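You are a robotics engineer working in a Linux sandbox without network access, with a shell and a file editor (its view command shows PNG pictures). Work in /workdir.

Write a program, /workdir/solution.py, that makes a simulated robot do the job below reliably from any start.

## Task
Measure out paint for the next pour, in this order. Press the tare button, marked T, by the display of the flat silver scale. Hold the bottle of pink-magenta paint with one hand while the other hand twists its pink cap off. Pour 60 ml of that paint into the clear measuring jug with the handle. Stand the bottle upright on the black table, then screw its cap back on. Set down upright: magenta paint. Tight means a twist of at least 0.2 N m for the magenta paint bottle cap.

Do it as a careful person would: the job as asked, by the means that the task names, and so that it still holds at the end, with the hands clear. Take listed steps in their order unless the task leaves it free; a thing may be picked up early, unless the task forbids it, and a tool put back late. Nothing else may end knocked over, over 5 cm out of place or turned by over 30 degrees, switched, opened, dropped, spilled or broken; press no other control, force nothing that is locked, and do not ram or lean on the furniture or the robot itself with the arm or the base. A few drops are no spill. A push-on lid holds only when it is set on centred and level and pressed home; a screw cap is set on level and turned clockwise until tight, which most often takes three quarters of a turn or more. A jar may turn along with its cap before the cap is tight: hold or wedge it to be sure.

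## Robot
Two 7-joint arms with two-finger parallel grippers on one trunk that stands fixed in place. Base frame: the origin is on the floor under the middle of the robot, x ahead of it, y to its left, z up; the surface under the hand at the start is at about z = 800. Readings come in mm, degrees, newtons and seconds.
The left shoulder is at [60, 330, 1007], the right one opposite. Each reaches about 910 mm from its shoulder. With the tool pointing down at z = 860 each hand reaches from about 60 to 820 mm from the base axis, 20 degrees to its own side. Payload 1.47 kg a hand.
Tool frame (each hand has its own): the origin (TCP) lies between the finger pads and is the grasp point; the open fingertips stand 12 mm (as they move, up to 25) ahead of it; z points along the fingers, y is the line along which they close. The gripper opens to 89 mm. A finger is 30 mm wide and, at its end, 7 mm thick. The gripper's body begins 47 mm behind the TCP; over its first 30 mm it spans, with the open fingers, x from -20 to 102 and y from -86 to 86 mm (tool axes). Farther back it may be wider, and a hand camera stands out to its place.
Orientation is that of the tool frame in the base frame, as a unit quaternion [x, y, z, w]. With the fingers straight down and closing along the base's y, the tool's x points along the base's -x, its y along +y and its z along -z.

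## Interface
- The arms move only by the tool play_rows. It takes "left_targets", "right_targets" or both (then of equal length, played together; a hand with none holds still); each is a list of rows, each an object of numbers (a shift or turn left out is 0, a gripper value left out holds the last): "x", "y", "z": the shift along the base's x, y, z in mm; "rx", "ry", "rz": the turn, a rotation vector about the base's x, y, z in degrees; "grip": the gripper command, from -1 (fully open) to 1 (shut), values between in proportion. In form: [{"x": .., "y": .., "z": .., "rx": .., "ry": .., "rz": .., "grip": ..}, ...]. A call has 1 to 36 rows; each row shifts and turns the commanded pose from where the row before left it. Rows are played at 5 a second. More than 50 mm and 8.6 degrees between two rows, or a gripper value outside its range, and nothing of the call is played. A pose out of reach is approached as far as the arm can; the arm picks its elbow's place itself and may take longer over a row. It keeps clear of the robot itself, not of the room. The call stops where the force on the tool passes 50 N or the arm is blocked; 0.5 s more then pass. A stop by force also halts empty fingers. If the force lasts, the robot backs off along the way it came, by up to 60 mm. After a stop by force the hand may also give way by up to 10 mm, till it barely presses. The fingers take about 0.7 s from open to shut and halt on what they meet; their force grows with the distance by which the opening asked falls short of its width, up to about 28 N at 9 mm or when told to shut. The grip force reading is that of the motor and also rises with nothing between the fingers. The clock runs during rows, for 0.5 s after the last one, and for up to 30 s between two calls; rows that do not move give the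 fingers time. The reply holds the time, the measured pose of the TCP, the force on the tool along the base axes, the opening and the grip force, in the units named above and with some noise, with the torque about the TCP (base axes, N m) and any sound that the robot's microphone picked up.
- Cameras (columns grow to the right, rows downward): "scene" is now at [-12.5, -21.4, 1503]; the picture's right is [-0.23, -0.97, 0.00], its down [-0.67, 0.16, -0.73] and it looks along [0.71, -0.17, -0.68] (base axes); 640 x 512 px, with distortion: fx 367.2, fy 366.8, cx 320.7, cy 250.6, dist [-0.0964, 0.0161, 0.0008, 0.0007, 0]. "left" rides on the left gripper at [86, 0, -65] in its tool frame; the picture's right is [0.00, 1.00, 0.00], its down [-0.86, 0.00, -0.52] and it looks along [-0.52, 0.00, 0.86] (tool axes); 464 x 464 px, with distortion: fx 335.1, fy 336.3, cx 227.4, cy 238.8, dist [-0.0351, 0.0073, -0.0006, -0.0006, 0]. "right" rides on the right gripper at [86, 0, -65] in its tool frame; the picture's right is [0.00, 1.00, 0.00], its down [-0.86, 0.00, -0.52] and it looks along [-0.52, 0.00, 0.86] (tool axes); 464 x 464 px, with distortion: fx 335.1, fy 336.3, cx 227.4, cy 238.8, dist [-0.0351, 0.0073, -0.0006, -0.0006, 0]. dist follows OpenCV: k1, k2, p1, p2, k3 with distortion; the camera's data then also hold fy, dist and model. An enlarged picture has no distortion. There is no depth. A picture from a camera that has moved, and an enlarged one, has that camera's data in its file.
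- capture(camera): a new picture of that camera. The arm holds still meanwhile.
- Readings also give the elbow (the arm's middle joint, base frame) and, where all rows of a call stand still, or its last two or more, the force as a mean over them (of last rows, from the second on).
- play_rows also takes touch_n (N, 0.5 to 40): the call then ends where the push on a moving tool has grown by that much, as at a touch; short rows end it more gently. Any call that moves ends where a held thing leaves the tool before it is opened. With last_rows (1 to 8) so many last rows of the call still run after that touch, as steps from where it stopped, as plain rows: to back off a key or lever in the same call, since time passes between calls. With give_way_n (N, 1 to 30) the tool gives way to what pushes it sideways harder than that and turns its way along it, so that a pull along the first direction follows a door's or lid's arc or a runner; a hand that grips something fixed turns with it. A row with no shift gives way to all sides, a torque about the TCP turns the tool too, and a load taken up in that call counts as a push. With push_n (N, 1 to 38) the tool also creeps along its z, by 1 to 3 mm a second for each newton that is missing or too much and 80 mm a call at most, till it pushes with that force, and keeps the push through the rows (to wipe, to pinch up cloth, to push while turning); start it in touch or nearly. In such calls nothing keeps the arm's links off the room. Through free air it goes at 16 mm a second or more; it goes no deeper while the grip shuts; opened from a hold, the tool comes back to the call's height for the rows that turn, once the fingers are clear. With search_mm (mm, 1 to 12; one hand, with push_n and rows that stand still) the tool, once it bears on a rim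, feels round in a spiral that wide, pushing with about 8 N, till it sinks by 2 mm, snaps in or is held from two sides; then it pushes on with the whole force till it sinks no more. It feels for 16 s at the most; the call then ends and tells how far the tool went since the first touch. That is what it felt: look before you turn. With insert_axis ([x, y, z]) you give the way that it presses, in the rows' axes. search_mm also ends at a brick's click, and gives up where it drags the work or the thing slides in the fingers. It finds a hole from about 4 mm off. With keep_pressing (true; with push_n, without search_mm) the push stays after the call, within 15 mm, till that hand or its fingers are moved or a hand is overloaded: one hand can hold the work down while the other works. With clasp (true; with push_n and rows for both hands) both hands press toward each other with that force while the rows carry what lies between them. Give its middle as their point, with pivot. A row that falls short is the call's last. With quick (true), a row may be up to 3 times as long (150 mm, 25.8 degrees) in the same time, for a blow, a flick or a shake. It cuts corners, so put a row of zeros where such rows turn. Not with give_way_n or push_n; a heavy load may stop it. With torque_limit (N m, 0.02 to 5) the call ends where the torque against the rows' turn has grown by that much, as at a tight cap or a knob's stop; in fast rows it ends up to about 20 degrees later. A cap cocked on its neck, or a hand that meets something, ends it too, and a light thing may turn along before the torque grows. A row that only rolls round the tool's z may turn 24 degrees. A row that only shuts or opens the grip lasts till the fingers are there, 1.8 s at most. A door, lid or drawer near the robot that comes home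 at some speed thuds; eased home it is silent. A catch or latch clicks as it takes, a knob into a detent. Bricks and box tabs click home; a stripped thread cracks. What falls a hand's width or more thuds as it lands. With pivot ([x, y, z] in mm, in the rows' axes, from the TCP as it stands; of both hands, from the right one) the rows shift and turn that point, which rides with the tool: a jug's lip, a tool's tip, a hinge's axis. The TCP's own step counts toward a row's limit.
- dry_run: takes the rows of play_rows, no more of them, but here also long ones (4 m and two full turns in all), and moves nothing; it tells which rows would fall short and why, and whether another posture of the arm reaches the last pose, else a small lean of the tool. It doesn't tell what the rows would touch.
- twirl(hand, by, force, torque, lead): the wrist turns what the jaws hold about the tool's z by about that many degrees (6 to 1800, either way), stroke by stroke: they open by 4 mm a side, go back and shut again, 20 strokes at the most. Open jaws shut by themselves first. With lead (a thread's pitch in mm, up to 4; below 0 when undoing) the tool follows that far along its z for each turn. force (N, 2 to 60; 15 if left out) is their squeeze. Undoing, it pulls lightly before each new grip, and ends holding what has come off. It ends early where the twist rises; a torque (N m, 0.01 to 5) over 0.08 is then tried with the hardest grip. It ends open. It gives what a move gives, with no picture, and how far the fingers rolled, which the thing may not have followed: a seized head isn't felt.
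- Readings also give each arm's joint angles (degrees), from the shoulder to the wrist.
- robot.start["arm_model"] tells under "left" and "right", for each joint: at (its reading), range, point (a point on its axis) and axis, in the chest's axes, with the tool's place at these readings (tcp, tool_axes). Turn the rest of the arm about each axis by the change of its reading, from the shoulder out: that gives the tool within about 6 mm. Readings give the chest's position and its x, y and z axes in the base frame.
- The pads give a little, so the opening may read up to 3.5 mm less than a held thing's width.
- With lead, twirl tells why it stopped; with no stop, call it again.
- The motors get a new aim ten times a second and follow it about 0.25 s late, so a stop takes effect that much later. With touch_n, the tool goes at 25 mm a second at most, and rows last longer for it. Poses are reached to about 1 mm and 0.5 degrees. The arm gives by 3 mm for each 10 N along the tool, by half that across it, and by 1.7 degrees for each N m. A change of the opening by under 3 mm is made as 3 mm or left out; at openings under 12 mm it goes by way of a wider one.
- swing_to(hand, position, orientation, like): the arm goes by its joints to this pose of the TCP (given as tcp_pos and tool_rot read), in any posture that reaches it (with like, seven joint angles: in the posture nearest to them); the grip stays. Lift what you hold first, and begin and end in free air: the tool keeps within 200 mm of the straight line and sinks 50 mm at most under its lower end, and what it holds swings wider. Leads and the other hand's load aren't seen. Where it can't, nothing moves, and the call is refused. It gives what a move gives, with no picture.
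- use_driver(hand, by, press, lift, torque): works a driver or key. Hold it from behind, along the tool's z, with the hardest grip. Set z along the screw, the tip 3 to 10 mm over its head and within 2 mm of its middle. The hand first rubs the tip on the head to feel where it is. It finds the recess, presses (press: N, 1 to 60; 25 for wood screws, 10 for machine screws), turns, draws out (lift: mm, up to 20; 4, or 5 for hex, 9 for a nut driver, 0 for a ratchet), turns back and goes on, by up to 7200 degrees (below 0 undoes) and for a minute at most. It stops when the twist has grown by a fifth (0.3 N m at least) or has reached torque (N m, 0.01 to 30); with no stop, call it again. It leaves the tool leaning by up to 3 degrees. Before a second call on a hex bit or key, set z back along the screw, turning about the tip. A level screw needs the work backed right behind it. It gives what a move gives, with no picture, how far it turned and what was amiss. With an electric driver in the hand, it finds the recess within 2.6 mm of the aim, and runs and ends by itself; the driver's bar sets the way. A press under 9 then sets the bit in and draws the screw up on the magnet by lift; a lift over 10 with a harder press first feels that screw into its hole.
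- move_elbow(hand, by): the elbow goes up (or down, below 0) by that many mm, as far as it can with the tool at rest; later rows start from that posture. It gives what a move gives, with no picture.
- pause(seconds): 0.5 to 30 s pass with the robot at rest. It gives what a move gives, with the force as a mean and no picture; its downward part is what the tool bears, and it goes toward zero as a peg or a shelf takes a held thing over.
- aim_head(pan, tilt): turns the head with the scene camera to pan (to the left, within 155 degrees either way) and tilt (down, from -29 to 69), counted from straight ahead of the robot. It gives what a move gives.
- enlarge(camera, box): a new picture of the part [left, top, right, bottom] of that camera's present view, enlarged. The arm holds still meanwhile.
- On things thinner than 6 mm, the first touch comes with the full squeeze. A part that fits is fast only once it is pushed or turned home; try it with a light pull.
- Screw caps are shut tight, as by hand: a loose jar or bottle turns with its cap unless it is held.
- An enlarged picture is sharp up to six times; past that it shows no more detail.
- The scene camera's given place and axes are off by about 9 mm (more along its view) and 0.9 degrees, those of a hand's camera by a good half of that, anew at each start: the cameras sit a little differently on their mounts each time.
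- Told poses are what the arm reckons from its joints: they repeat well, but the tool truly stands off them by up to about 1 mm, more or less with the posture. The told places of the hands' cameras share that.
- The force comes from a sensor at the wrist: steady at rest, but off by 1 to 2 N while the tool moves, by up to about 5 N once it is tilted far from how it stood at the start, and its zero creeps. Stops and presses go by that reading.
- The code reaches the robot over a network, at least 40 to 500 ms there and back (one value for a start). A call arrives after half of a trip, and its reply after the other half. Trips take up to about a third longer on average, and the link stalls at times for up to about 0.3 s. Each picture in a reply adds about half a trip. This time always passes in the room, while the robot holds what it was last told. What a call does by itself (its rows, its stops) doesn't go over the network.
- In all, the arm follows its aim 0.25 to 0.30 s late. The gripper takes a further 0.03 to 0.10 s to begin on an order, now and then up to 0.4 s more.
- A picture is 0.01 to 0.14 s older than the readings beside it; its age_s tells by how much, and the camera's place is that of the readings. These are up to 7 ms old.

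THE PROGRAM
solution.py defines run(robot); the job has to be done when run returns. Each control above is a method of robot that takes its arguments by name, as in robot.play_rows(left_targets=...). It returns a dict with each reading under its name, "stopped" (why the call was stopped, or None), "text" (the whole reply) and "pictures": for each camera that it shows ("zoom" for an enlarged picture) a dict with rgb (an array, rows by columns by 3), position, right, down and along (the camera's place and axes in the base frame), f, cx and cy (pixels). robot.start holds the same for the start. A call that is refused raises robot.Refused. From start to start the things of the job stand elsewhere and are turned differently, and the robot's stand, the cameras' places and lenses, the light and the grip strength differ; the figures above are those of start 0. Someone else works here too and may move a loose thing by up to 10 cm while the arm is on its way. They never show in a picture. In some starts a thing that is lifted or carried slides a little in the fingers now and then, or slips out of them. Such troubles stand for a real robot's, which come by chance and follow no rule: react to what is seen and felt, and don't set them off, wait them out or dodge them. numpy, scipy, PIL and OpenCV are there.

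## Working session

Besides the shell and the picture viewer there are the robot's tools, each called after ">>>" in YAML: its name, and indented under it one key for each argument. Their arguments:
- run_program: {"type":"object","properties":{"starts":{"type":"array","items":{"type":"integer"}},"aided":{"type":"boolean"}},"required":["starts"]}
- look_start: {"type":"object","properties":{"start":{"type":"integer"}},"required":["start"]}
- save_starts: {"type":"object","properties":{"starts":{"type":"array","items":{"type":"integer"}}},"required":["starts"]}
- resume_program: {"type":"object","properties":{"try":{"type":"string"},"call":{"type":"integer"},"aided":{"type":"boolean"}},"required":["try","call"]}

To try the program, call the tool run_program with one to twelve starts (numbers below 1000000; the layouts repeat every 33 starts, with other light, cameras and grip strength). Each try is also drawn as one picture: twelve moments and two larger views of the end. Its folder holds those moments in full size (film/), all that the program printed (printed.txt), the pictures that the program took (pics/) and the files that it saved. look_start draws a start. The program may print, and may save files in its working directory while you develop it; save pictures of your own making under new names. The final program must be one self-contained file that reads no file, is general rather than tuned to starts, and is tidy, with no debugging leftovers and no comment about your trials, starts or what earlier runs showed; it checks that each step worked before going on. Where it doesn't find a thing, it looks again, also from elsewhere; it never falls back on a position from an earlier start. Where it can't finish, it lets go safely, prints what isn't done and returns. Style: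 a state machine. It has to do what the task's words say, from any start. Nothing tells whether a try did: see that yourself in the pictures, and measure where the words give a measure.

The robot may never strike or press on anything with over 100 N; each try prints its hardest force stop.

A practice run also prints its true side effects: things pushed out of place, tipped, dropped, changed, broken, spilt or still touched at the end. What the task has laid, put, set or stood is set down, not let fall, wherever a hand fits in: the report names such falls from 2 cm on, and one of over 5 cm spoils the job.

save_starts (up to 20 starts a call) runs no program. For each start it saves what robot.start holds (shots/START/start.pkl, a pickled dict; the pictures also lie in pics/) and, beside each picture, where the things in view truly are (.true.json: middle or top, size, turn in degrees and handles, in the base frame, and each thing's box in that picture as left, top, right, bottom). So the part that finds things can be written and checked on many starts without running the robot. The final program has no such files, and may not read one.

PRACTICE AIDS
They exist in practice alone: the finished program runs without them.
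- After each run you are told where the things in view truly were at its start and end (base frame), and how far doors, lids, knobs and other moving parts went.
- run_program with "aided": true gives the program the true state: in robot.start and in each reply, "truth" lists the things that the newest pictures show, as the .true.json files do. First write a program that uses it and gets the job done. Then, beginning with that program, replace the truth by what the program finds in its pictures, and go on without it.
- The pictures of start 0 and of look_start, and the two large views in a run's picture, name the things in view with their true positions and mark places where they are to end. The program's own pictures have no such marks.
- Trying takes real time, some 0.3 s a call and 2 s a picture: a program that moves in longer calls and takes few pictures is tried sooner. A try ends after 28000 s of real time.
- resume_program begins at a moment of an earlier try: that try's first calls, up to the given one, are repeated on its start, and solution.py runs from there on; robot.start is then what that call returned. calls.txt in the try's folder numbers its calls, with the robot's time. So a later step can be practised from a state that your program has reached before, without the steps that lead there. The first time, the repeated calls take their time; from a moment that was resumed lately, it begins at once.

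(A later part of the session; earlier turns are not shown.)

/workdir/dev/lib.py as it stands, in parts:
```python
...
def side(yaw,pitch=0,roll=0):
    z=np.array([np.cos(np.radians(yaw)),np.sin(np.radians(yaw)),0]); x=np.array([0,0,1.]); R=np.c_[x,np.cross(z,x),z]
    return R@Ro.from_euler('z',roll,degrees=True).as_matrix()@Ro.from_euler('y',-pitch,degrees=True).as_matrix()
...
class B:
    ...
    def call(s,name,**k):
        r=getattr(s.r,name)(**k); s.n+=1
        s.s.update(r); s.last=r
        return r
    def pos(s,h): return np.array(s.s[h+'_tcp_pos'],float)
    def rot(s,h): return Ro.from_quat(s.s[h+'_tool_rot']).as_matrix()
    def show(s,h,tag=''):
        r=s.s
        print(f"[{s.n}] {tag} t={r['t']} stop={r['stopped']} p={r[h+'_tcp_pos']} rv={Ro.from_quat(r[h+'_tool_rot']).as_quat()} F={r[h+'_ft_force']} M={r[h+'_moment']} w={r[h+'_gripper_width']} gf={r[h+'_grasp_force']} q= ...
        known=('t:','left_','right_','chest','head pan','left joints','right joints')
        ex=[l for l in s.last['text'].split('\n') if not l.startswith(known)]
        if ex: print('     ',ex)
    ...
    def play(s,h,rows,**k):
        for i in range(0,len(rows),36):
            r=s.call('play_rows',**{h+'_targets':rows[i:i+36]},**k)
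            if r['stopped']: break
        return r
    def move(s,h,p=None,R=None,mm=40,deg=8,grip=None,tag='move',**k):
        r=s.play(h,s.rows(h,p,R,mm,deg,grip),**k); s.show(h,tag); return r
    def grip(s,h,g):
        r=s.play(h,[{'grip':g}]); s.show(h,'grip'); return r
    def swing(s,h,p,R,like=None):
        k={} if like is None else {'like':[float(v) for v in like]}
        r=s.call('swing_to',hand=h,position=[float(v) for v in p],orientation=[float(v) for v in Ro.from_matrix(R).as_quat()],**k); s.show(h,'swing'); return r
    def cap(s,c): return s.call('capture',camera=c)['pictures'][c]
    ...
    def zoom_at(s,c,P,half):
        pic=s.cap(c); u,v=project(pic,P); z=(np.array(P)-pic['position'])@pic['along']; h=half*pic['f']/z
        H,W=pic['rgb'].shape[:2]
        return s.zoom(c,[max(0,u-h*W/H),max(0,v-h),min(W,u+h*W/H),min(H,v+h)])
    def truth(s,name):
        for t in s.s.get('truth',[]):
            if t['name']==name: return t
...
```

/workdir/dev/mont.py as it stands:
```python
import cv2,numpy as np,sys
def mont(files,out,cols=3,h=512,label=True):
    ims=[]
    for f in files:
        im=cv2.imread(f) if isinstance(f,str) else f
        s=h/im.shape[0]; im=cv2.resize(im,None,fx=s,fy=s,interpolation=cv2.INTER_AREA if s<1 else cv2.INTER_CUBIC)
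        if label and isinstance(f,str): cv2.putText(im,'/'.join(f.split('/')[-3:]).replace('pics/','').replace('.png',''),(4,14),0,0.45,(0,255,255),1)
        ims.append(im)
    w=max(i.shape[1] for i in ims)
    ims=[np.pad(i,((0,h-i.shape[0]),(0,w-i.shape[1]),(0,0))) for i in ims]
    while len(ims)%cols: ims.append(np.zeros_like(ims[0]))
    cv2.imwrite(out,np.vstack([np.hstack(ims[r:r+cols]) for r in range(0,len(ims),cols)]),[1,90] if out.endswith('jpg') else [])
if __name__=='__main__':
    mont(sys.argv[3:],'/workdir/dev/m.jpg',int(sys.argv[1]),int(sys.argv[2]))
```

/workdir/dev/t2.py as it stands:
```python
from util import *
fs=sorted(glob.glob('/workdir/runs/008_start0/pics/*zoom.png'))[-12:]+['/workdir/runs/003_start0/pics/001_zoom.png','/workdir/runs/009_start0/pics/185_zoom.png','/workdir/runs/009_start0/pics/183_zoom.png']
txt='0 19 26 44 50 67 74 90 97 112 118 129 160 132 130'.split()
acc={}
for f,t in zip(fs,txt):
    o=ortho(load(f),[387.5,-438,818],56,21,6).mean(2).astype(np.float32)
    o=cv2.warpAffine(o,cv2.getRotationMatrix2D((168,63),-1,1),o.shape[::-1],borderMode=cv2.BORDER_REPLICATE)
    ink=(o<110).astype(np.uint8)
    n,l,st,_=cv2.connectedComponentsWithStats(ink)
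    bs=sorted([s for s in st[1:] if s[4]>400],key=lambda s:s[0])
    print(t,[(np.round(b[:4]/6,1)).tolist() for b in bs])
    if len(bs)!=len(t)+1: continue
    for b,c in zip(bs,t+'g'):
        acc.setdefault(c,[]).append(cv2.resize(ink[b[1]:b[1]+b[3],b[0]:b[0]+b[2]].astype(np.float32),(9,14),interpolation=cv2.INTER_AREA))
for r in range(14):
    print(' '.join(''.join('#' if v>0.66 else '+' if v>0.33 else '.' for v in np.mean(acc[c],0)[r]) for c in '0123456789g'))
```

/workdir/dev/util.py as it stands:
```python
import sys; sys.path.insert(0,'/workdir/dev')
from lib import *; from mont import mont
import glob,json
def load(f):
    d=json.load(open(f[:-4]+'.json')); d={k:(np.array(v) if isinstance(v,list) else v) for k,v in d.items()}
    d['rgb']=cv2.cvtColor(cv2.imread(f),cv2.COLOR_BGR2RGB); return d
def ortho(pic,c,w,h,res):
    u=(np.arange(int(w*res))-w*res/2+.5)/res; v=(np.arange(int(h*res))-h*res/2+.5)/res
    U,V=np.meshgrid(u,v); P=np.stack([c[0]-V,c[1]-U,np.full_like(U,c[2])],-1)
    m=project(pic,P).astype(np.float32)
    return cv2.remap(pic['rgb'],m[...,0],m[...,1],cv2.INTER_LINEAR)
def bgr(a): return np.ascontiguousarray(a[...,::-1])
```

View /workdir/dev/m.jpg

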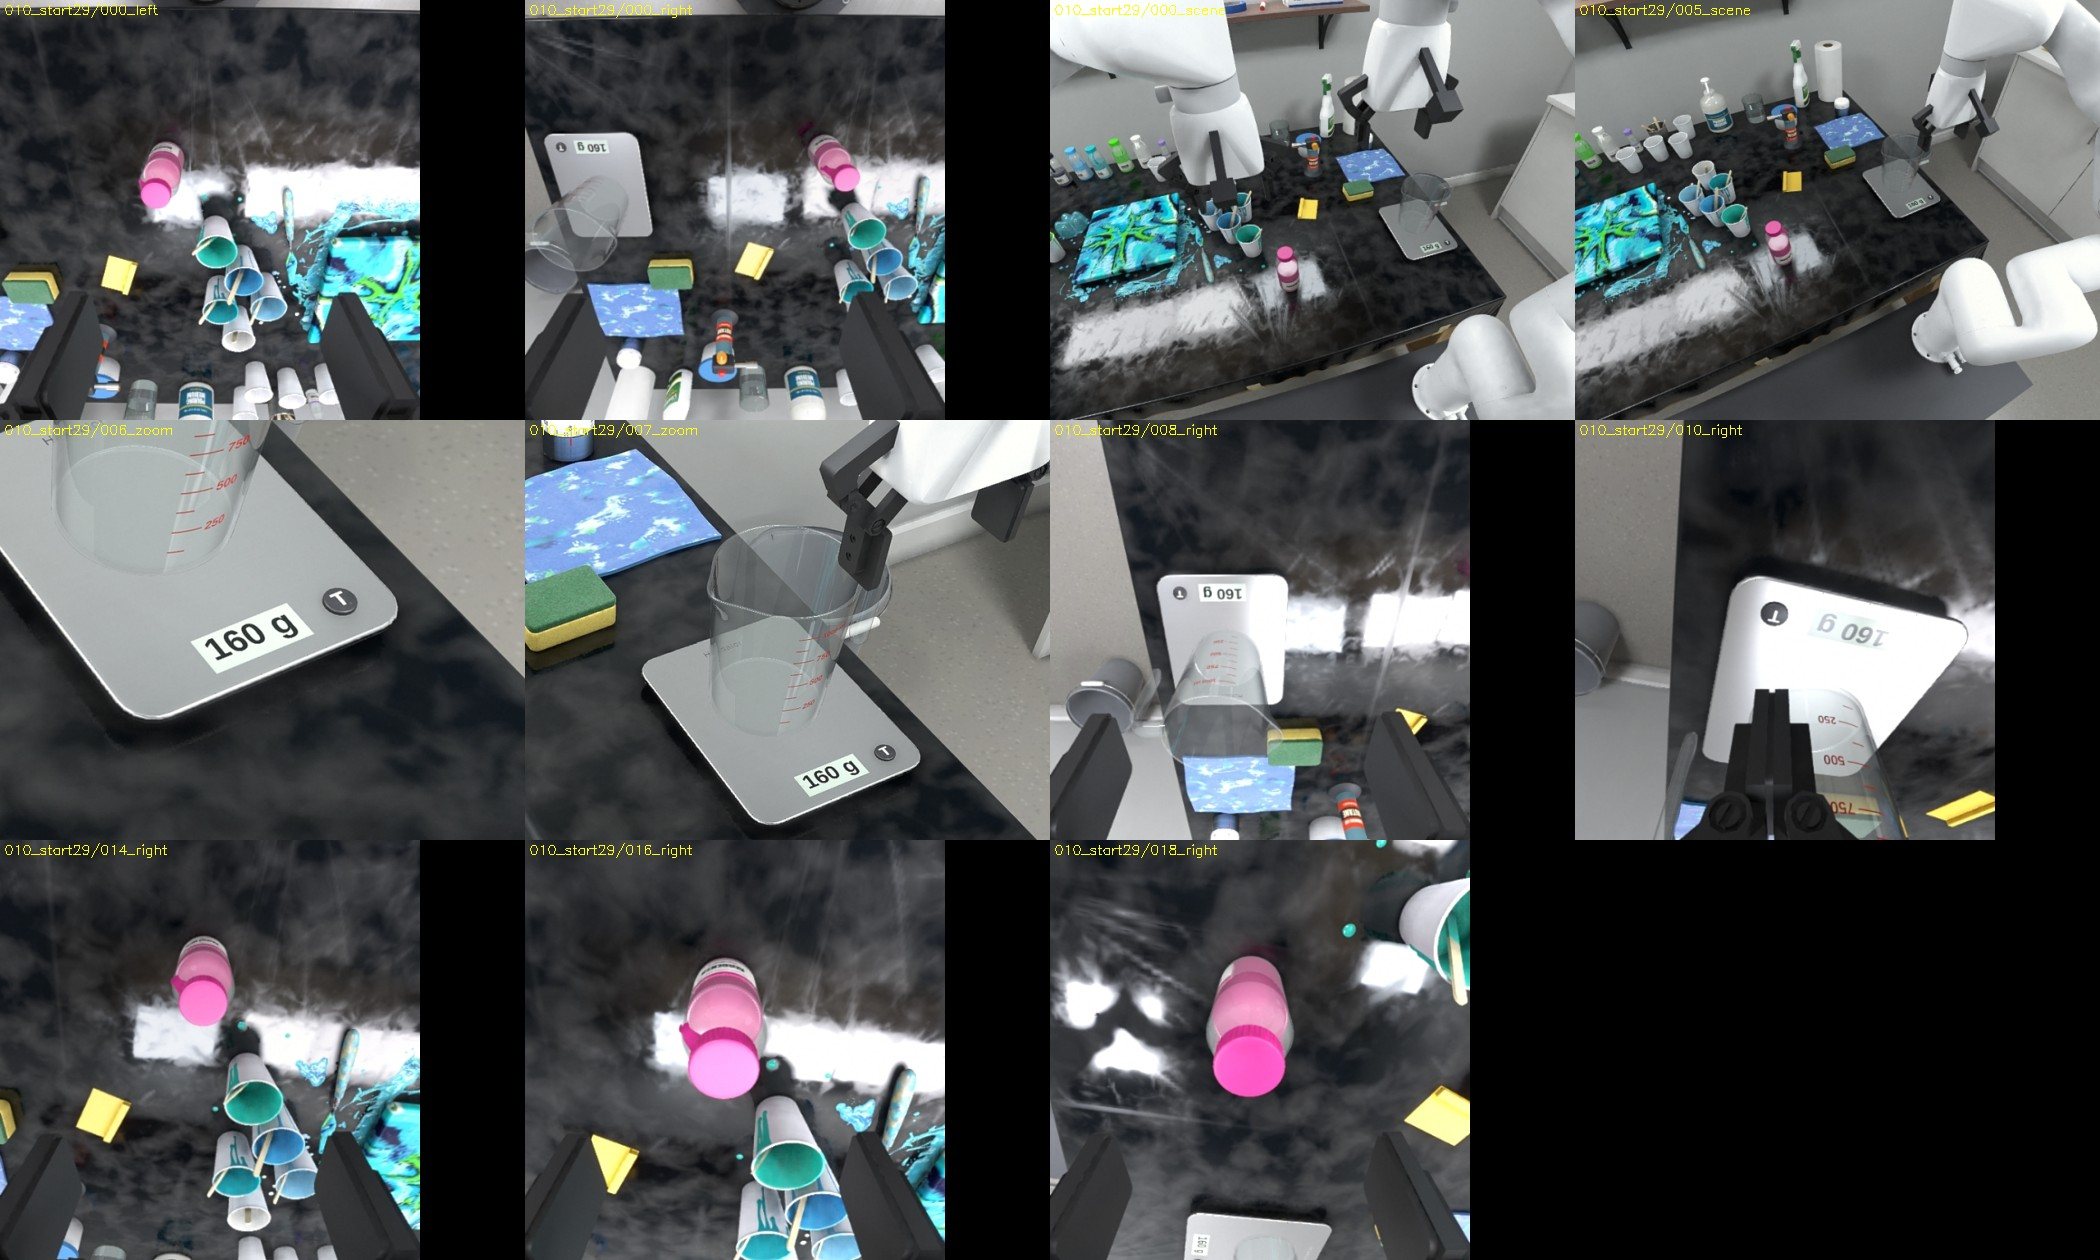

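```bash
cd /workdir; cat runs/007_start0/printed.txt | cut -c1-420; tail -5 runs/007_start0/calls.txt | cut -c1-200
cat > dev/e7.py <<'E'
def run(robot):
    b=B(robot); b.last=robot.start
    b.show('left','begin')
    p=b.pos('left')
    b.move('left',[368,25,965],b.rot('left'),mm=10)
    r=b.play('left',[{'z':-1.5}]*16,touch_n=4); b.show('left','touch')
    b.cap('right')
    print(b.truth('magenta paint bottle cap'))
    for k in range(3):
        r=b.call('twirl',hand='left',by=720,lead=3,force=30,torque=0.4); b.show('left','twirl'); 
        print(b.truth('magenta paint bottle cap'))
        b.cap('right')
        print(b.truth('magenta paint bottle cap'))
        if k==0: break
    b.grip('left',-1)
    b.move('left',b.pos('left')+[0,0,100]); b.cap('right')
E
cat dev/lib.py dev/e7.py > solution.py
```

```text
[1] move t=58.8 stop=None p=[367.7, 24.7, 949.4] rv=[0.64 0.77 0.   0.  ] F=[-0.1, -0.1, -0.3] M=[0.0, 0.02, 0.02] w=60.0 gf=0.1 q=[142.3, -60.5, -72.6, 121.5, -56.4, 88.0, -172.3] el=[286.0, 442.1, 1165.1]
[3] grip t=60.9 stop=None p=[367.7, 24.6, 949.3] rv=[0.64 0.77 0.   0.  ] F=[-0.7, 0.2, -0.3] M=[0.01, 0.11, 0.02] w=37.5 gf=27.8 q=[142.4, -60.5, -72.7, 121.4, -56.3, 88.0, -172.3] el=[286.0, 441.1, 1165.2]
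[6] twirl t=79.6 stop=it has come off its thread and is still held p=[366.4, 24.3, 958.0] rv=[0.9  0.43 0.   0.  ] F=[0.0, 0.1, -0.3] M=[-0.03, 0.02, 0.0] w=37.5 gf=27.7 q=[89.9, -8.8, -43.1, 125.5, -7.1, 61.1, 101.2] el=[96.1, 337.0, 1302.2]
      ['fingers rolled: -311.0', 'strokes: 3', 'stopped: it has come off its thread and is still held']
t: 79.6
left_tcp_pos: [366.4, 24.3, 958.0]
left_tool_rot: [0.904, 0.426, 0.002, 0.0]
left_ft_force: [0.0, 0.1, -0.3]
left_moment: [-0.03, 0.02, 0.0]
left_gripper_width: 37.5
left_grasp_force: 27.7
left_joint angles: [89.9, -8.8, -43.1, 125.5, -7.1, 61.1, 101.2]
left_elbow: [96.1, 337.0, 1302.2]
right_tcp_pos: [368.2, 23.2, 858.0]
right_tool_rot: [0.454, 0.542, 0.454, -0.542]
right_ft_force: [0.8, 0.5, -0.5]
right_moment: [0.14, 0.04, 0.23]
right_gripper_width: 51.5
right_grasp_force: 27.4
right_joint angles: [18.8, 27.8, -0.9, 136.9, 97.8, 88.3, -164.8]
right_elbow: [234.0, -272.1, 1242.0]
chest position: [-0.2, -0.0, 1007.0]
chest axes: [[1.0, 0.0, 0.0], [0.0, 1.0, 0.0], [0.0, 0.0, 1.0]]
head pan, tilt: [-13.4, 43.1]
fingers rolled: -311.0
strokes: 3
stopped: it has come off its thread and is still held
{'name': 'magenta paint bottle cap', 'centre': [367.0, 25.0, 940.0], 'size': [38.0, 38.0, 15.0], 'yaw': 97.0, 'tilt': 0, 'foot_top_z': [932.0, 947.0]} {'name': 'magenta paint bottle', 'centre': [368.0, 25.0, 868.0], 'size': [56.0, 56.0, 135.0], 'yaw': 145.0, 'tilt': 0, 'foot_top_z': [800.0, 935.0]}
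[10] up t=83.3 stop=None p=[366.6, 24.2, 978.0] rv=[0.9  0.43 0.   0.  ] F=[0.3, 0.0, -0.5] M=[-0.01, 0.05, 0.0] w=37.5 gf=28.2 q=[89.5, -10.1, -42.0, 123.1, -7.7, 64.5, 101.7] el=[95.0, 343.1, 1302.1]
{'name': 'magenta paint bottle cap', 'centre': [367.0, 25.0, 959.0], 'size': [38.0, 38.0, 15.0], 'yaw': 97.0, 'tilt': 0, 'foot_top_z': [952.0, 967.0]} {'name': 'magenta paint bottle', 'centre': [368.0, 25.0, 868.0], 'size': [56.0, 56.0, 135.0], 'yaw': 145.0, 'tilt': 0, 'foot_top_z': [800.0, 935.0]}
61 80.4 s capture
62 83.3 s play_rows
63 83.4 s capture
64 83.7 s capture
65 83.9 s capture
```

>>> resume_program:
  try: "007_start0"
  call: 65
  aided: true

```text
start 0: the program ran to its end; ended at 132 s after 8 calls; force stops 0; side effects: bottle magenta is still touched; picture: runs/011_start0/film.png
truly, at the start (base frame, mm): scale tare button middle [394.0, -485.0, 819.0], slid to -0.0 (shut 0.0, open 2.0); magenta paint bottle middle [563.0, -130.0, 867.0], turned 144.0 degrees; measuring jug middle [498.0, -445.0, 890.0], turned -90.0 degrees; painting table middle [700.0, 400.0, 400.0], turned -90.0 degrees; aqua stirring stick middle [541.0, 62.0, 853.0], turned -107.0 degrees; magenta paint bottle cap middle [563.0, -130.0, 931.0], turned 144.0 degrees; aqua paint cup middle [545.0, 73.0, 840.0], turned -90.0 degrees; blue stirring stick middle [629.0, 117.0, 856.0], turned -35.0 degrees; blue paint cup middle [612.0, 124.0, 840.0], turned -90.0 degrees; painting spatula middle [581.0, 222.0, 810.0], turned -169.0 degrees; teal stirring stick middle [695.0, 73.0, 853.0], turned -77.0 degrees
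truly, at the end (base frame, mm): scale tare button middle [394.0, -485.0, 819.0], slid to -0.0 (shut 0.0, open 2.0); magenta paint bottle middle [368.0, 25.0, 868.0], turned 145.0 degrees; measuring jug middle [498.0, -445.0, 890.0], turned -90.0 degrees; painting table middle [700.0, 400.0, 400.0], turned -90.0 degrees; magenta paint bottle cap middle [368.0, 25.0, 931.0], turned -106.0 degrees; aqua paint cup middle [545.0, 73.0, 840.0], turned -90.0 degrees; painting spatula middle [581.0, 222.0, 810.0], turned -169.0 degrees; blue paint cup middle [612.0, 124.0, 840.0], turned -90.0 degrees; plastic paint spreader middle [670.0, -130.0, 804.0], turned -20.0 degrees; pale blue paint cup middle [684.0, 177.0, 840.0], turned -90.0 degrees
truly, parts that move: scale tare button slides from 0 (shut) to 2 (open) mm: -0 at the start, -0 to -0 on the way, -0 at the end
[0] begin t=83.9 stop=None p=[366.3, 24.7, 977.7] rv=[0.9  0.43 0.   0.  ] F=[0.1, -0.1, -0.3] M=[-0.01, 0.03, 0.0] w=37.5 gf=28.2 q=[89.4, -10.1, -42.0, 123.2, -7.7, 64.5, 101.7] el=[95.1, 343.1, 1302.0]
      ['taken']
[1] move t=85.1 stop=None p=[368.7, 25.3, 964.9] rv=[0.9  0.43 0.   0.  ] F=[0.1, 0.0, 0.0] M=[-0.02, 0.02, 0.01] w=37.5 gf=27.9 q=[89.1, -9.0, -42.4, 124.5, -7.1, 62.4, 100.9] el=[95.0, 338.1, 1302.1]
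[2] touch t=86.9 stop=stopped in row 6 (left hand): the force on the tool changed by as much as was asked; the commanded pose now lies on the row's line, as far along as the tool got p=[368.7, 24.8, 960.8] rv=[0.9  0.43 0.   0.  ] F=[0.1, 0.1, 0.1] M=[-0.01, 0.04, 0.01] w=37.5 gf=27.1 q=[88.9, -8.6, -42.3, 124.9, -6.8, 61.6, 100.7] el=[94.9, 336.0, 1302.8]
      ["stopped in row 6 (left hand): the force on the tool changed by as much as was asked; the commanded pose now lies on the row's line, as far along as the tool got"]
{'name': 'magenta paint bottle cap', 'centre': [369.0, 25.0, 943.0], 'size': [38.0, 38.0, 15.0], 'yaw': 97.0, 'tilt': 0, 'foot_top_z': [935.0, 950.0]}
[4] twirl t=128.3 stop=the twist at the wrist rose to the torque asked for p=[367.6, 25.8, 955.9] rv=[-0.64  0.77 -0.    0.01] F=[0.0, 0.2, -0.2] M=[-0.05, 0.02, 0.01] w=56.8 gf=0.0 q=[82.1, -8.1, -35.7, 126.1, -6.4, 60.2, -50.1] el=[89.9, 333.0, 1303.0]
      ['fingers rolled: 547.0', 'strokes: 5', 'stopped: the twist at the wrist rose to the torque asked for']
{'name': 'magenta paint bottle cap', 'centre': [368.0, 25.0, 931.0], 'size': [38.0, 38.0, 15.0], 'yaw': -106.0, 'tilt': 0, 'foot_top_z': [923.0, 938.0]}
{'name': 'magenta paint bottle cap', 'centre': [368.0, 25.0, 931.0], 'size': [38.0, 38.0, 15.0], 'yaw': -106.0, 'tilt': 0, 'foot_top_z': [923.0, 938.0]}
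[6] grip t=129.9 stop=None p=[367.6, 25.8, 955.9] rv=[-0.64  0.77 -0.    0.01] F=[0.1, 0.1, 0.0] M=[-0.03, 0.03, 0.01] w=88.8 gf=0.1 q=[82.1, -8.1, -35.7, 126.1, -6.4, 60.2, -50.1] el=[89.9, 333.0, 1303.0]
[7] move t=131.2 stop=None p=[367.8, 26.1, 1055.6] rv=[-0.64  0.77 -0.    0.01] F=[-0.1, 0.0, -0.4] M=[-0.01, 0.0, 0.01] w=88.8 gf=0.0 q=[80.8, -11.5, -32.3, 112.7, -7.1, 76.7, -49.4] el=[85.1, 348.8, 1303.1]
```

```bash
cd /workdir; python3 - <<'E'
import json,glob,numpy as np
for s in range(33):
    T={}
    for f in glob.glob(f'shots/{s}/pics/*.true.json'):
        d=json.load(open(f)); d=d if isinstance(d,list) else d.get('things',d)
        for t in d: T[t['name']]=t
    J=np.array(T['measuring jug']['centre'][:2]) if 'measuring jug' in T else None
    B=np.array(T['magenta paint bottle']['centre'][:2]) if 'magenta paint bottle' in T else None
    print(s,J,B,None if J is None or B is None else B-J,end=' | ' if s%2==0 else '\n')
print()
T={}
for f in glob.glob(f'shots/0/pics/*.true.json'):
    d=json.load(open(f)); d=d if isinstance(d,list) else d.get('things',d)
    for t in d: T[t['name']]=t
for k,t in T.items(): print(k,np.array(t['centre'])-[498,-445,0],t['size'])
E
ls runs/008_start0/pics/*right.png | wc -l; python3 dev/mont.py 5 380 $(ls runs/008_start0/pics/*right.png | tail -10) $(ls runs/009_start0/pics/*.png | tail -10)
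```

```text
0 [ 498. -445.] [ 563. -130.] [ 65. 315.] | 1 [ 498. -445.] [305.  21.] [-193.  466.]
2 [ 548. -495.] [499. -52.] [-49. 443.] | 3 [ 498. -445.] [ 386. -290.] [-112.  155.]
4 [ 498. -445.] [ 314. -178.] [-184.  267.] | 5 [ 548. -445.] [ 371. -230.] [-177.  215.]
6 [ 498. -395.] [ 467. -225.] [-31. 170.] | 7 [ 548. -445.] [ 558. -146.] [ 10. 299.]
8 [ 498. -445.] [ 269. -149.] [-229.  296.] | 9 [ 498. -445.] [551. -68.] [ 53. 377.]
10 [ 548. -495.] [ 446. -316.] [-102.  179.] | 11 [ 548. -395.] [313.  43.] [-235.  438.]
12 [ 498. -445.] [335.   7.] [-163.  452.] | 13 [ 498. -445.] [ 526. -169.] [ 28. 276.]
14 [ 498. -445.] [234. -72.] [-264.  373.] | 15 [ 498. -445.] [ 345. -113.] [-153.  332.]
16 [ 498. -445.] [ 364. -121.] [-134.  324.] | 17 [ 498. -395.] [442.  31.] [-56. 426.]
18 [ 498. -395.] [344.  53.] [-154.  448.] | 19 [ 498. -395.] [ 385. -170.] [-113.  225.]
20 [ 498. -445.] [ 411. -130.] [-87. 315.] | 21 [ 498. -445.] [347. -57.] [-151.  388.]
22 [ 548. -395.] [471.  56.] [-77. 451.] | 23 [ 548. -445.] [487. -96.] [-61. 349.]
24 [ 498. -445.] [284. -75.] [-214.  370.] | 25 [ 498. -445.] [ 305. -247.] [-193.  198.]
26 [ 548. -445.] [ 608. -292.] [ 60. 153.] | 27 [ 548. -395.] [ 289. -141.] [-259.  254.]
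28 [ 548. -395.] [ 545. -170.] [ -3. 225.] | 29 [ 498. -495.] [408. -60.] [-90. 435.]
30 [ 498. -395.] [ 378. -238.] [-120.  157.] | 31 [ 498. -395.] [ 341. -106.] [-157.  289.]
32 [ 498. -495.] [ 572. -214.] [ 74. 281.] | 
19Traceback (most recent call last):
  File "<stdin>", line 15, in <module>
KeyError: 'size'
```

View /workdir/dev/m.jpg

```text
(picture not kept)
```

```bash
cd /workdir; tail -3 runs/009_start0/calls.txt; cat > dev/e8.py <<'E'
def run(robot):
    b=B(robot); b.last=robot.start
    b.move('right',b.pos('right')+[-30,0,150],grip=1)
    R=side(50,0,-90)
    print(R)
    cam=np.array([498-250*np.cos(np.radians(19)),-445-250*np.sin(np.radians(19)),872]); p=cam-R@[86,0,-65]
    b.swing('right',p+[0,0,130],R)
    b.move('right',p,R,mm=15,touch_n=8)
    pic=b.zoom_at('right',[480,-445,850],70); pickle.dump(pic,open('lvl.pkl','wb'))
E
cat dev/lib.py dev/e8.py > solution.py
```

```text
184 204.4 s swing_to
185 204.6 s capture
186 204.8 s enlarge
```

>>> resume_program:
  try: "009_start0"
  call: 186
  aided: true

```text
start 0: the program ran to its end; ended at 219 s after 5 calls; force stops 0; side effects: bottle magenta/cap is still touched; picture: runs/012_start0/film.png
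truly, at the start (base frame, mm): scale tare button middle [394.0, -485.0, 819.0], slid to -0.0 (shut 0.0, open 2.0); magenta paint bottle middle [563.0, -130.0, 867.0], turned 144.0 degrees; measuring jug middle [498.0, -445.0, 890.0], turned -90.0 degrees; painting table middle [700.0, 400.0, 400.0], turned -90.0 degrees; aqua stirring stick middle [541.0, 62.0, 853.0], turned -107.0 degrees; magenta paint bottle cap middle [563.0, -130.0, 931.0], turned 144.0 degrees; aqua paint cup middle [545.0, 73.0, 840.0], turned -90.0 degrees; blue stirring stick middle [629.0, 117.0, 856.0], turned -35.0 degrees; blue paint cup middle [612.0, 124.0, 840.0], turned -90.0 degrees; painting spatula middle [581.0, 222.0, 810.0], turned -169.0 degrees; teal stirring stick middle [695.0, 73.0, 853.0], turned -77.0 degrees
truly, at the end (base frame, mm): scale tare button middle [394.0, -485.0, 819.0], slid to -0.0 (shut 0.0, open 2.0); magenta paint bottle middle [367.0, 29.0, 867.0], turned 145.0 degrees; measuring jug middle [498.0, -445.0, 890.0], turned -90.0 degrees; painting table middle [700.0, 400.0, 400.0], turned -90.0 degrees; magenta paint bottle cap middle [367.0, 195.0, 982.0], turned 100.0 degrees; scale middle [480.0, -430.0, 809.0], turned -90.0 degrees; painting spatula middle [581.0, 222.0, 810.0], turned -169.0 degrees; aqua stirring stick middle [541.0, 62.0, 853.0], turned -107.0 degrees; aqua paint cup middle [545.0, 73.0, 840.0], turned -90.0 degrees; blue paint cup middle [612.0, 124.0, 840.0], turned -90.0 degrees; blue stirring stick middle [629.0, 117.0, 856.0], turned -35.0 degrees; pale blue stirring stick middle [689.0, 167.0, 853.0], turned -66.0 degrees; pale blue paint cup middle [684.0, 177.0, 840.0], turned -90.0 degrees; teal stirring stick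 middle [695.0, 73.0, 853.0], turned -77.0 degrees; teal paint cup middle [693.0, 84.0, 840.0], turned -90.0 degrees; sponge middle [696.0, -320.0, 816.0]
truly, parts that move: scale tare button slides from 0 (shut) to 2 (open) mm: -0 at the start, -0 to -0 on the way, -0 at the end
[1] move t=206.6 stop=None p=[300.2, -445.0, 1080.2] rv=[ 0.    0.98 -0.    0.17] F=[0.4, -0.2, 0.2] M=[0.05, 0.07, 0.0] w=0.0 gf=18.9 q=[46.7, -85.0, -30.8, 142.6, -43.8, 98.7, -156.4] el=[-118.1, -558.0, 1078.0]
[[-0.77  0.    0.64]
 [ 0.64 -0.    0.77]
 [ 0.    1.    0.  ]]
[2] swing t=212.9 stop=None p=[368.9, -532.4, 1002.3] rv=[0.24 0.66 0.67 0.24] F=[1.5, 0.2, -0.8] M=[0.13, -0.04, 0.11] w=0.0 gf=19.3 q=[-54.6, 12.0, -18.3, 129.8, 65.4, 112.5, 122.8] el=[110.0, -429.1, 1283.0]
[3] move t=218.9 stop=None p=[369.1, -530.7, 871.4] rv=[0.24 0.66 0.66 0.24] F=[1.6, 0.3, -0.9] M=[0.14, -0.03, 0.12] w=0.0 gf=18.9 q=[-57.9, 31.8, -13.4, 126.6, 64.8, 106.6, 106.7] el=[155.0, -504.0, 1229.1]
```

```bash
cd /workdir; ls runs/012_start0/pics | tail -4; python3 dev/mont.py 2 928 runs/012_start0/pics/*[1-9]*_right.png runs/012_start0/pics/*zoom.png; ls runs/012_start0/pics/*.png
```

```text
223_right.json
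223_right.png
224_zoom.json
224_zoom.png
runs/012_start0/pics/218_zoom.png
runs/012_start0/pics/223_right.png
runs/012_start0/pics/224_zoom.png
```

View /workdir/dev/m.jpg

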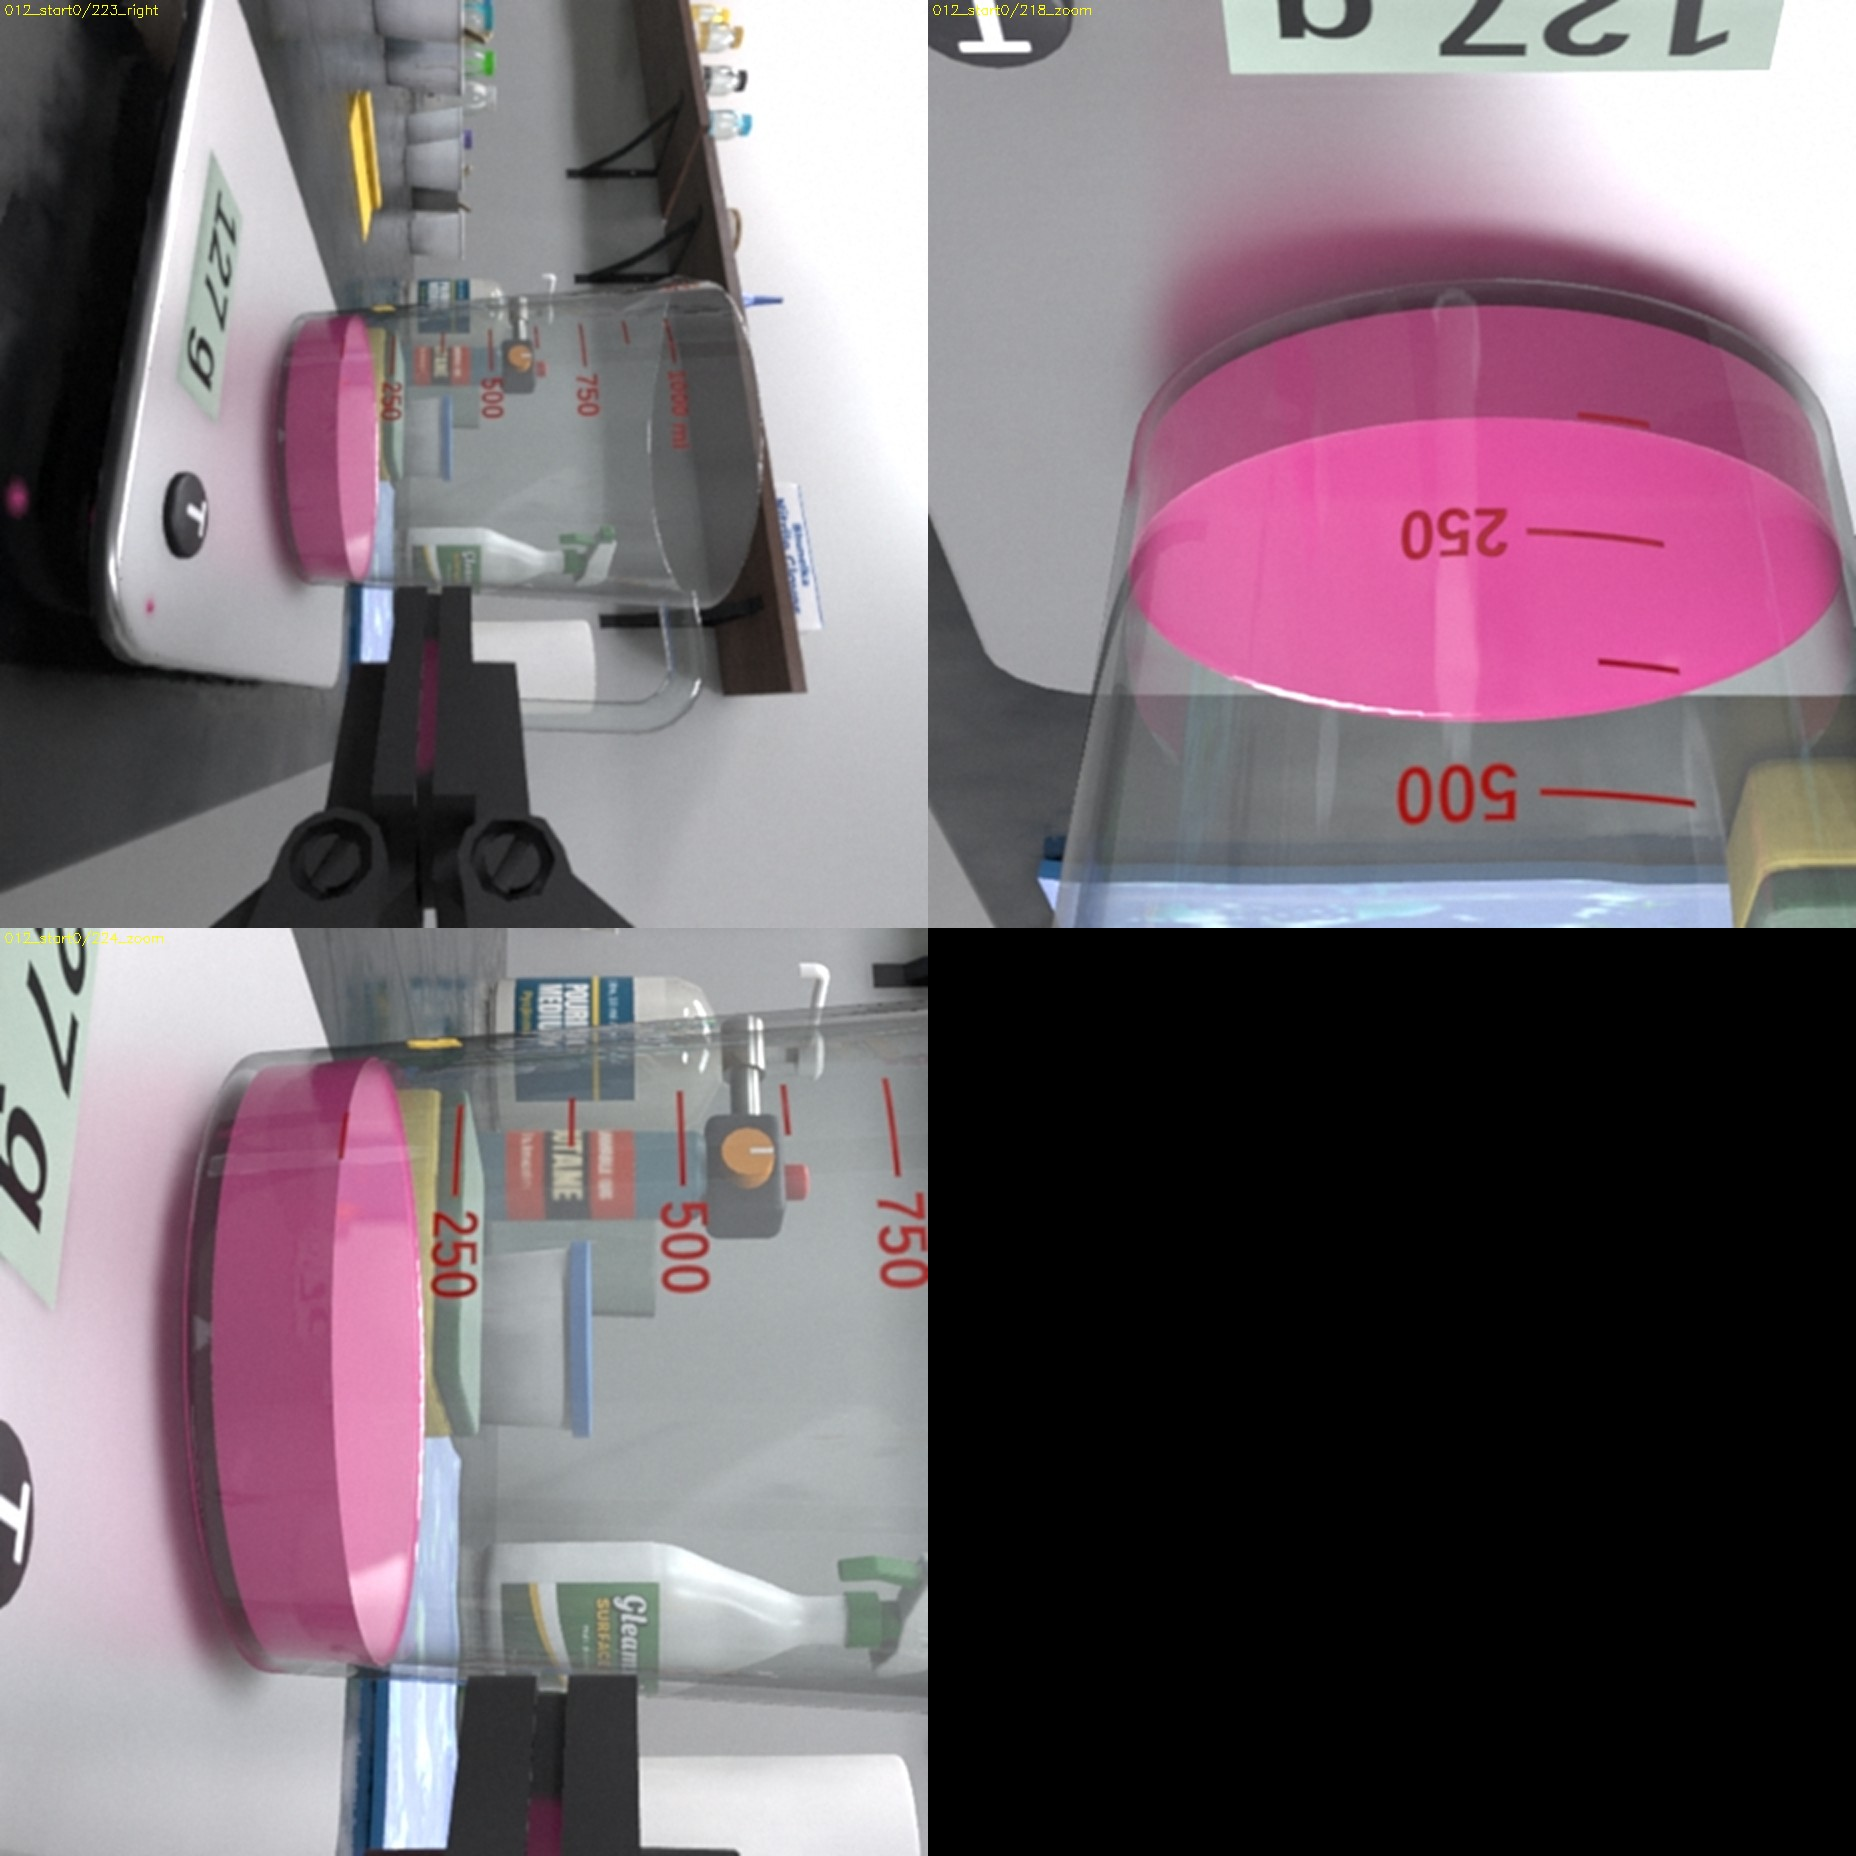

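```bash
cd /workdir; python3 dev/mont.py 6 380 $(ls runs/006_start0/pics/*right.png | tail -12) $(ls runs/011_start0/pics/*right.png | tail -3) $(ls runs/008_start0/pics/*right.png | head -3)
```

```text
(no output)
```

View /workdir/dev/m.jpg

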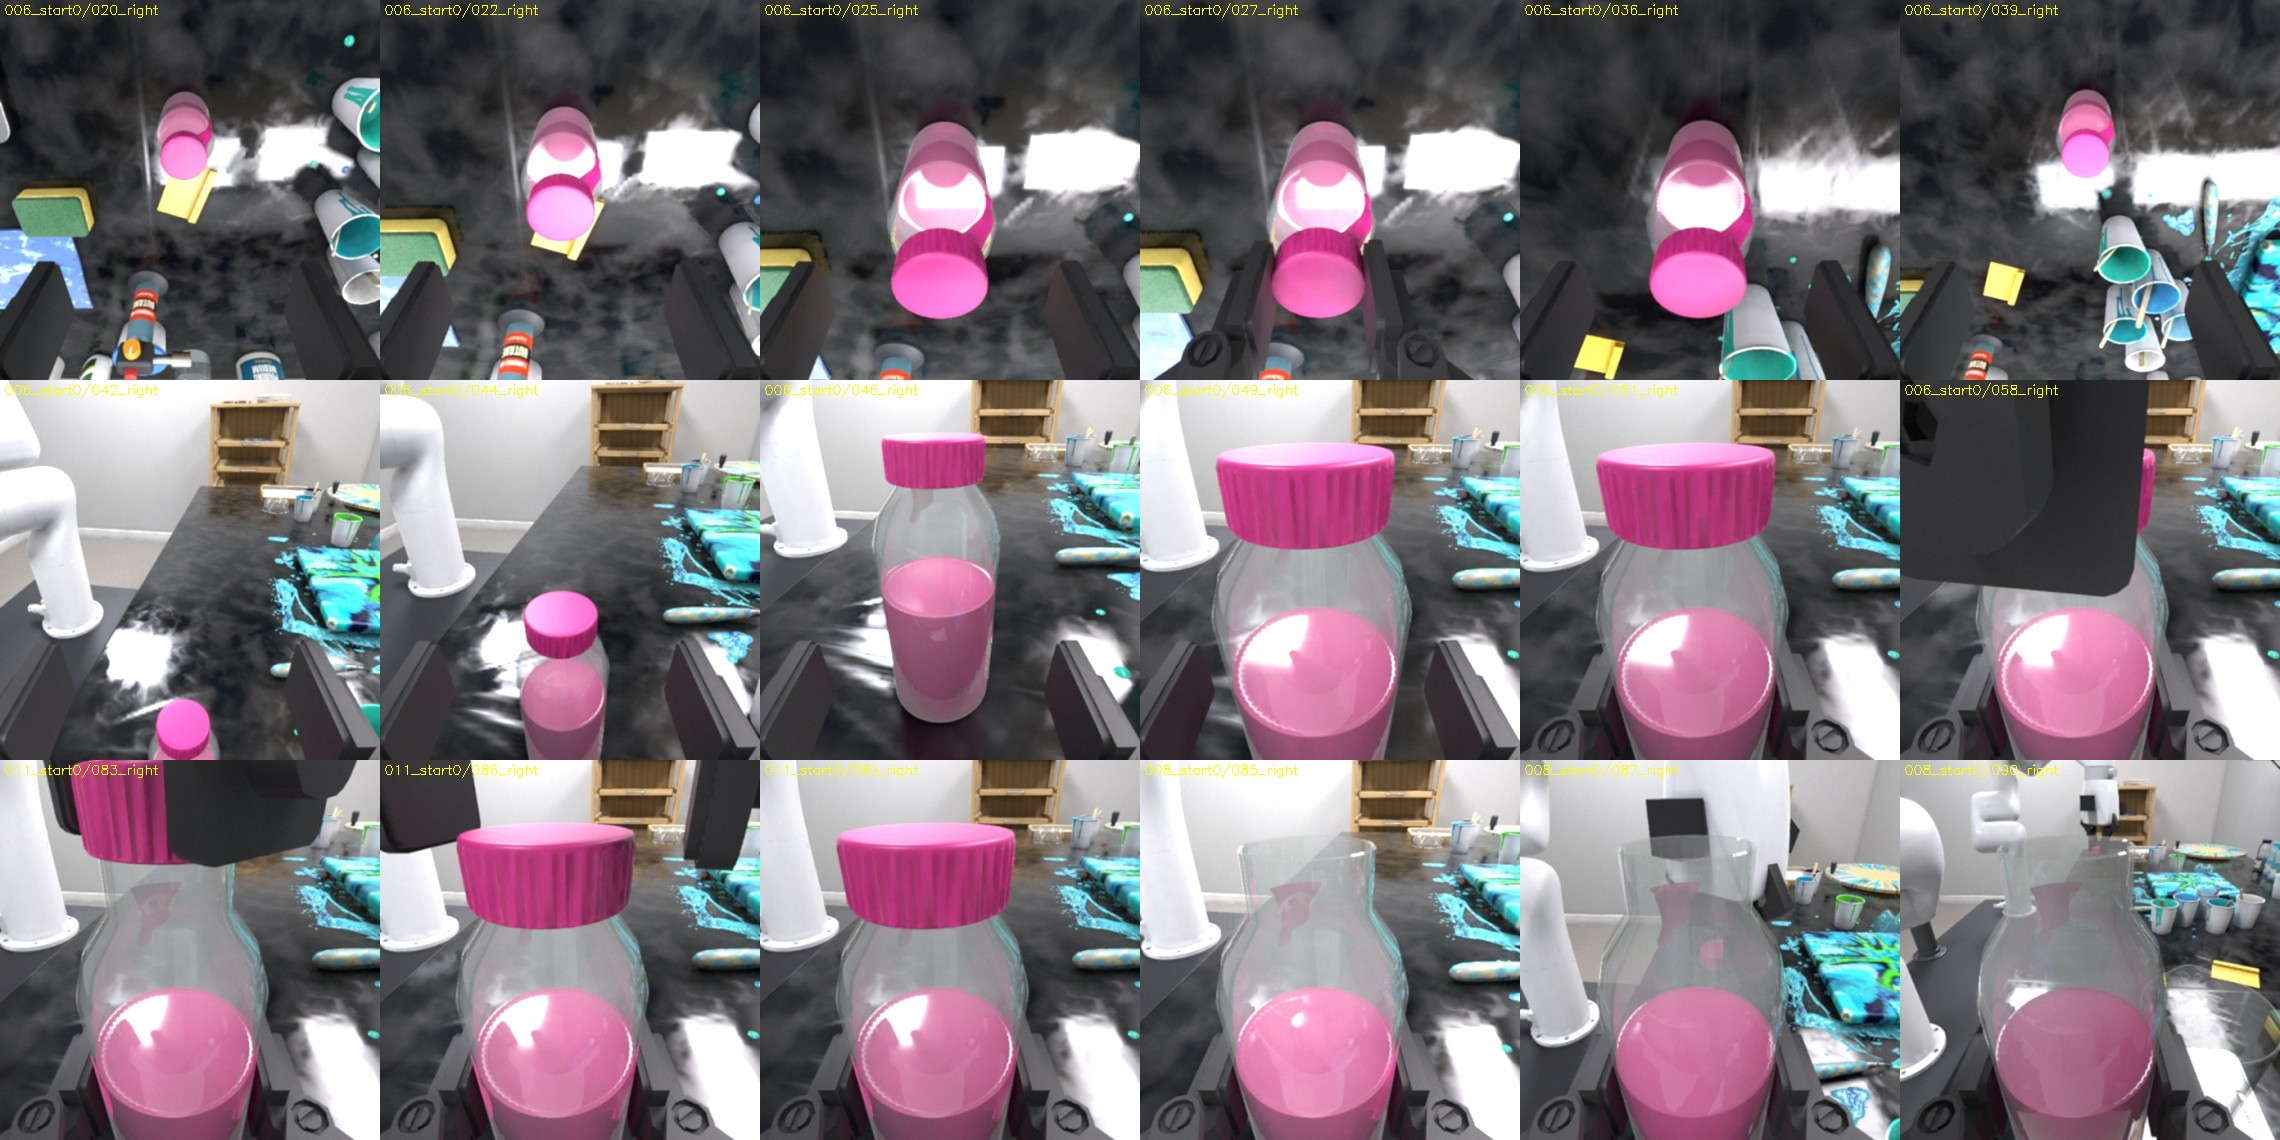

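```bash
cd /workdir; python3 dev/mont.py 3 640 $(ls runs/008_start0/pics/*scene.png | tail -3) runs/010_start{1,2,6}/pics/007_zoom.png; python3 dev/t2.py | tail -14
```

```text
..+###+.. ..+###... ..+####.. ..+####.. ....+##+. .#######. ..+###+.. ######### ..#####.. ..+###+.. ..###+.##
.#######. .+####... .#######. .#######. ....###+. .#######. .+######. ######### .#######. .#######. .########
.##+.+##. ######... +##+.+##+ +##+.+##+ ...+###+. +##...... .###.+##+ ......### +##...##+ +##+.+##. +##...###
+##...##+ #+.###... ###...### +#+...##+ ...####+. +##...... +##...... ......##. ###...##+ ###...##+ ###...+##
###...### ...###... ......### ......##+ ..+#+##+. +##...... ###...... .....##+. +##...##+ ##+...### ##+...+##
##+...+## ...###... .....+##+ .....+##. ..##.##+. +######+. ##++###.. ....+##.. .##++###. ###...### ##+...+##
##+...+## ...###... .....###. ...####.. .+#..##+. +#######. ########. ....##+.. ..#####.. ###...### ###...+##
##+...+## ...###... ...+###.. ...####+. .##..##+. +#+...### ###+..### ...+##... .###+###. .######## ###...###
##+...+## ...###... ..+###... ......##+ ##...##+. ......### ###...+## ...###... ###...### ..###++## .########
###...### ...###... ..###.... ......+## ######### ......+## ###...+## ...##+... ##+...### ......### .+###++##
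+##...##+ ...###... .###..... ##+...+## ######### ##+...### +##...+## ..+##.... ##+...### .++...##+ ......+##
.##+.+##. ...###... ###+..... ###+.+### .....##+. ###..+##+ .##+.+##+ ..###.... ###...### +##+.###. +##...###
.######+. ######### ######### .#######. .....##+. .#######. .+######. ..###.... .#######. .######+. .#######.
..+###+.. ######### ######### ..#####.. .....##+. ..####+.. ..+###+.. ..##+.... ..####+.. ..####+.. ..#####..
```

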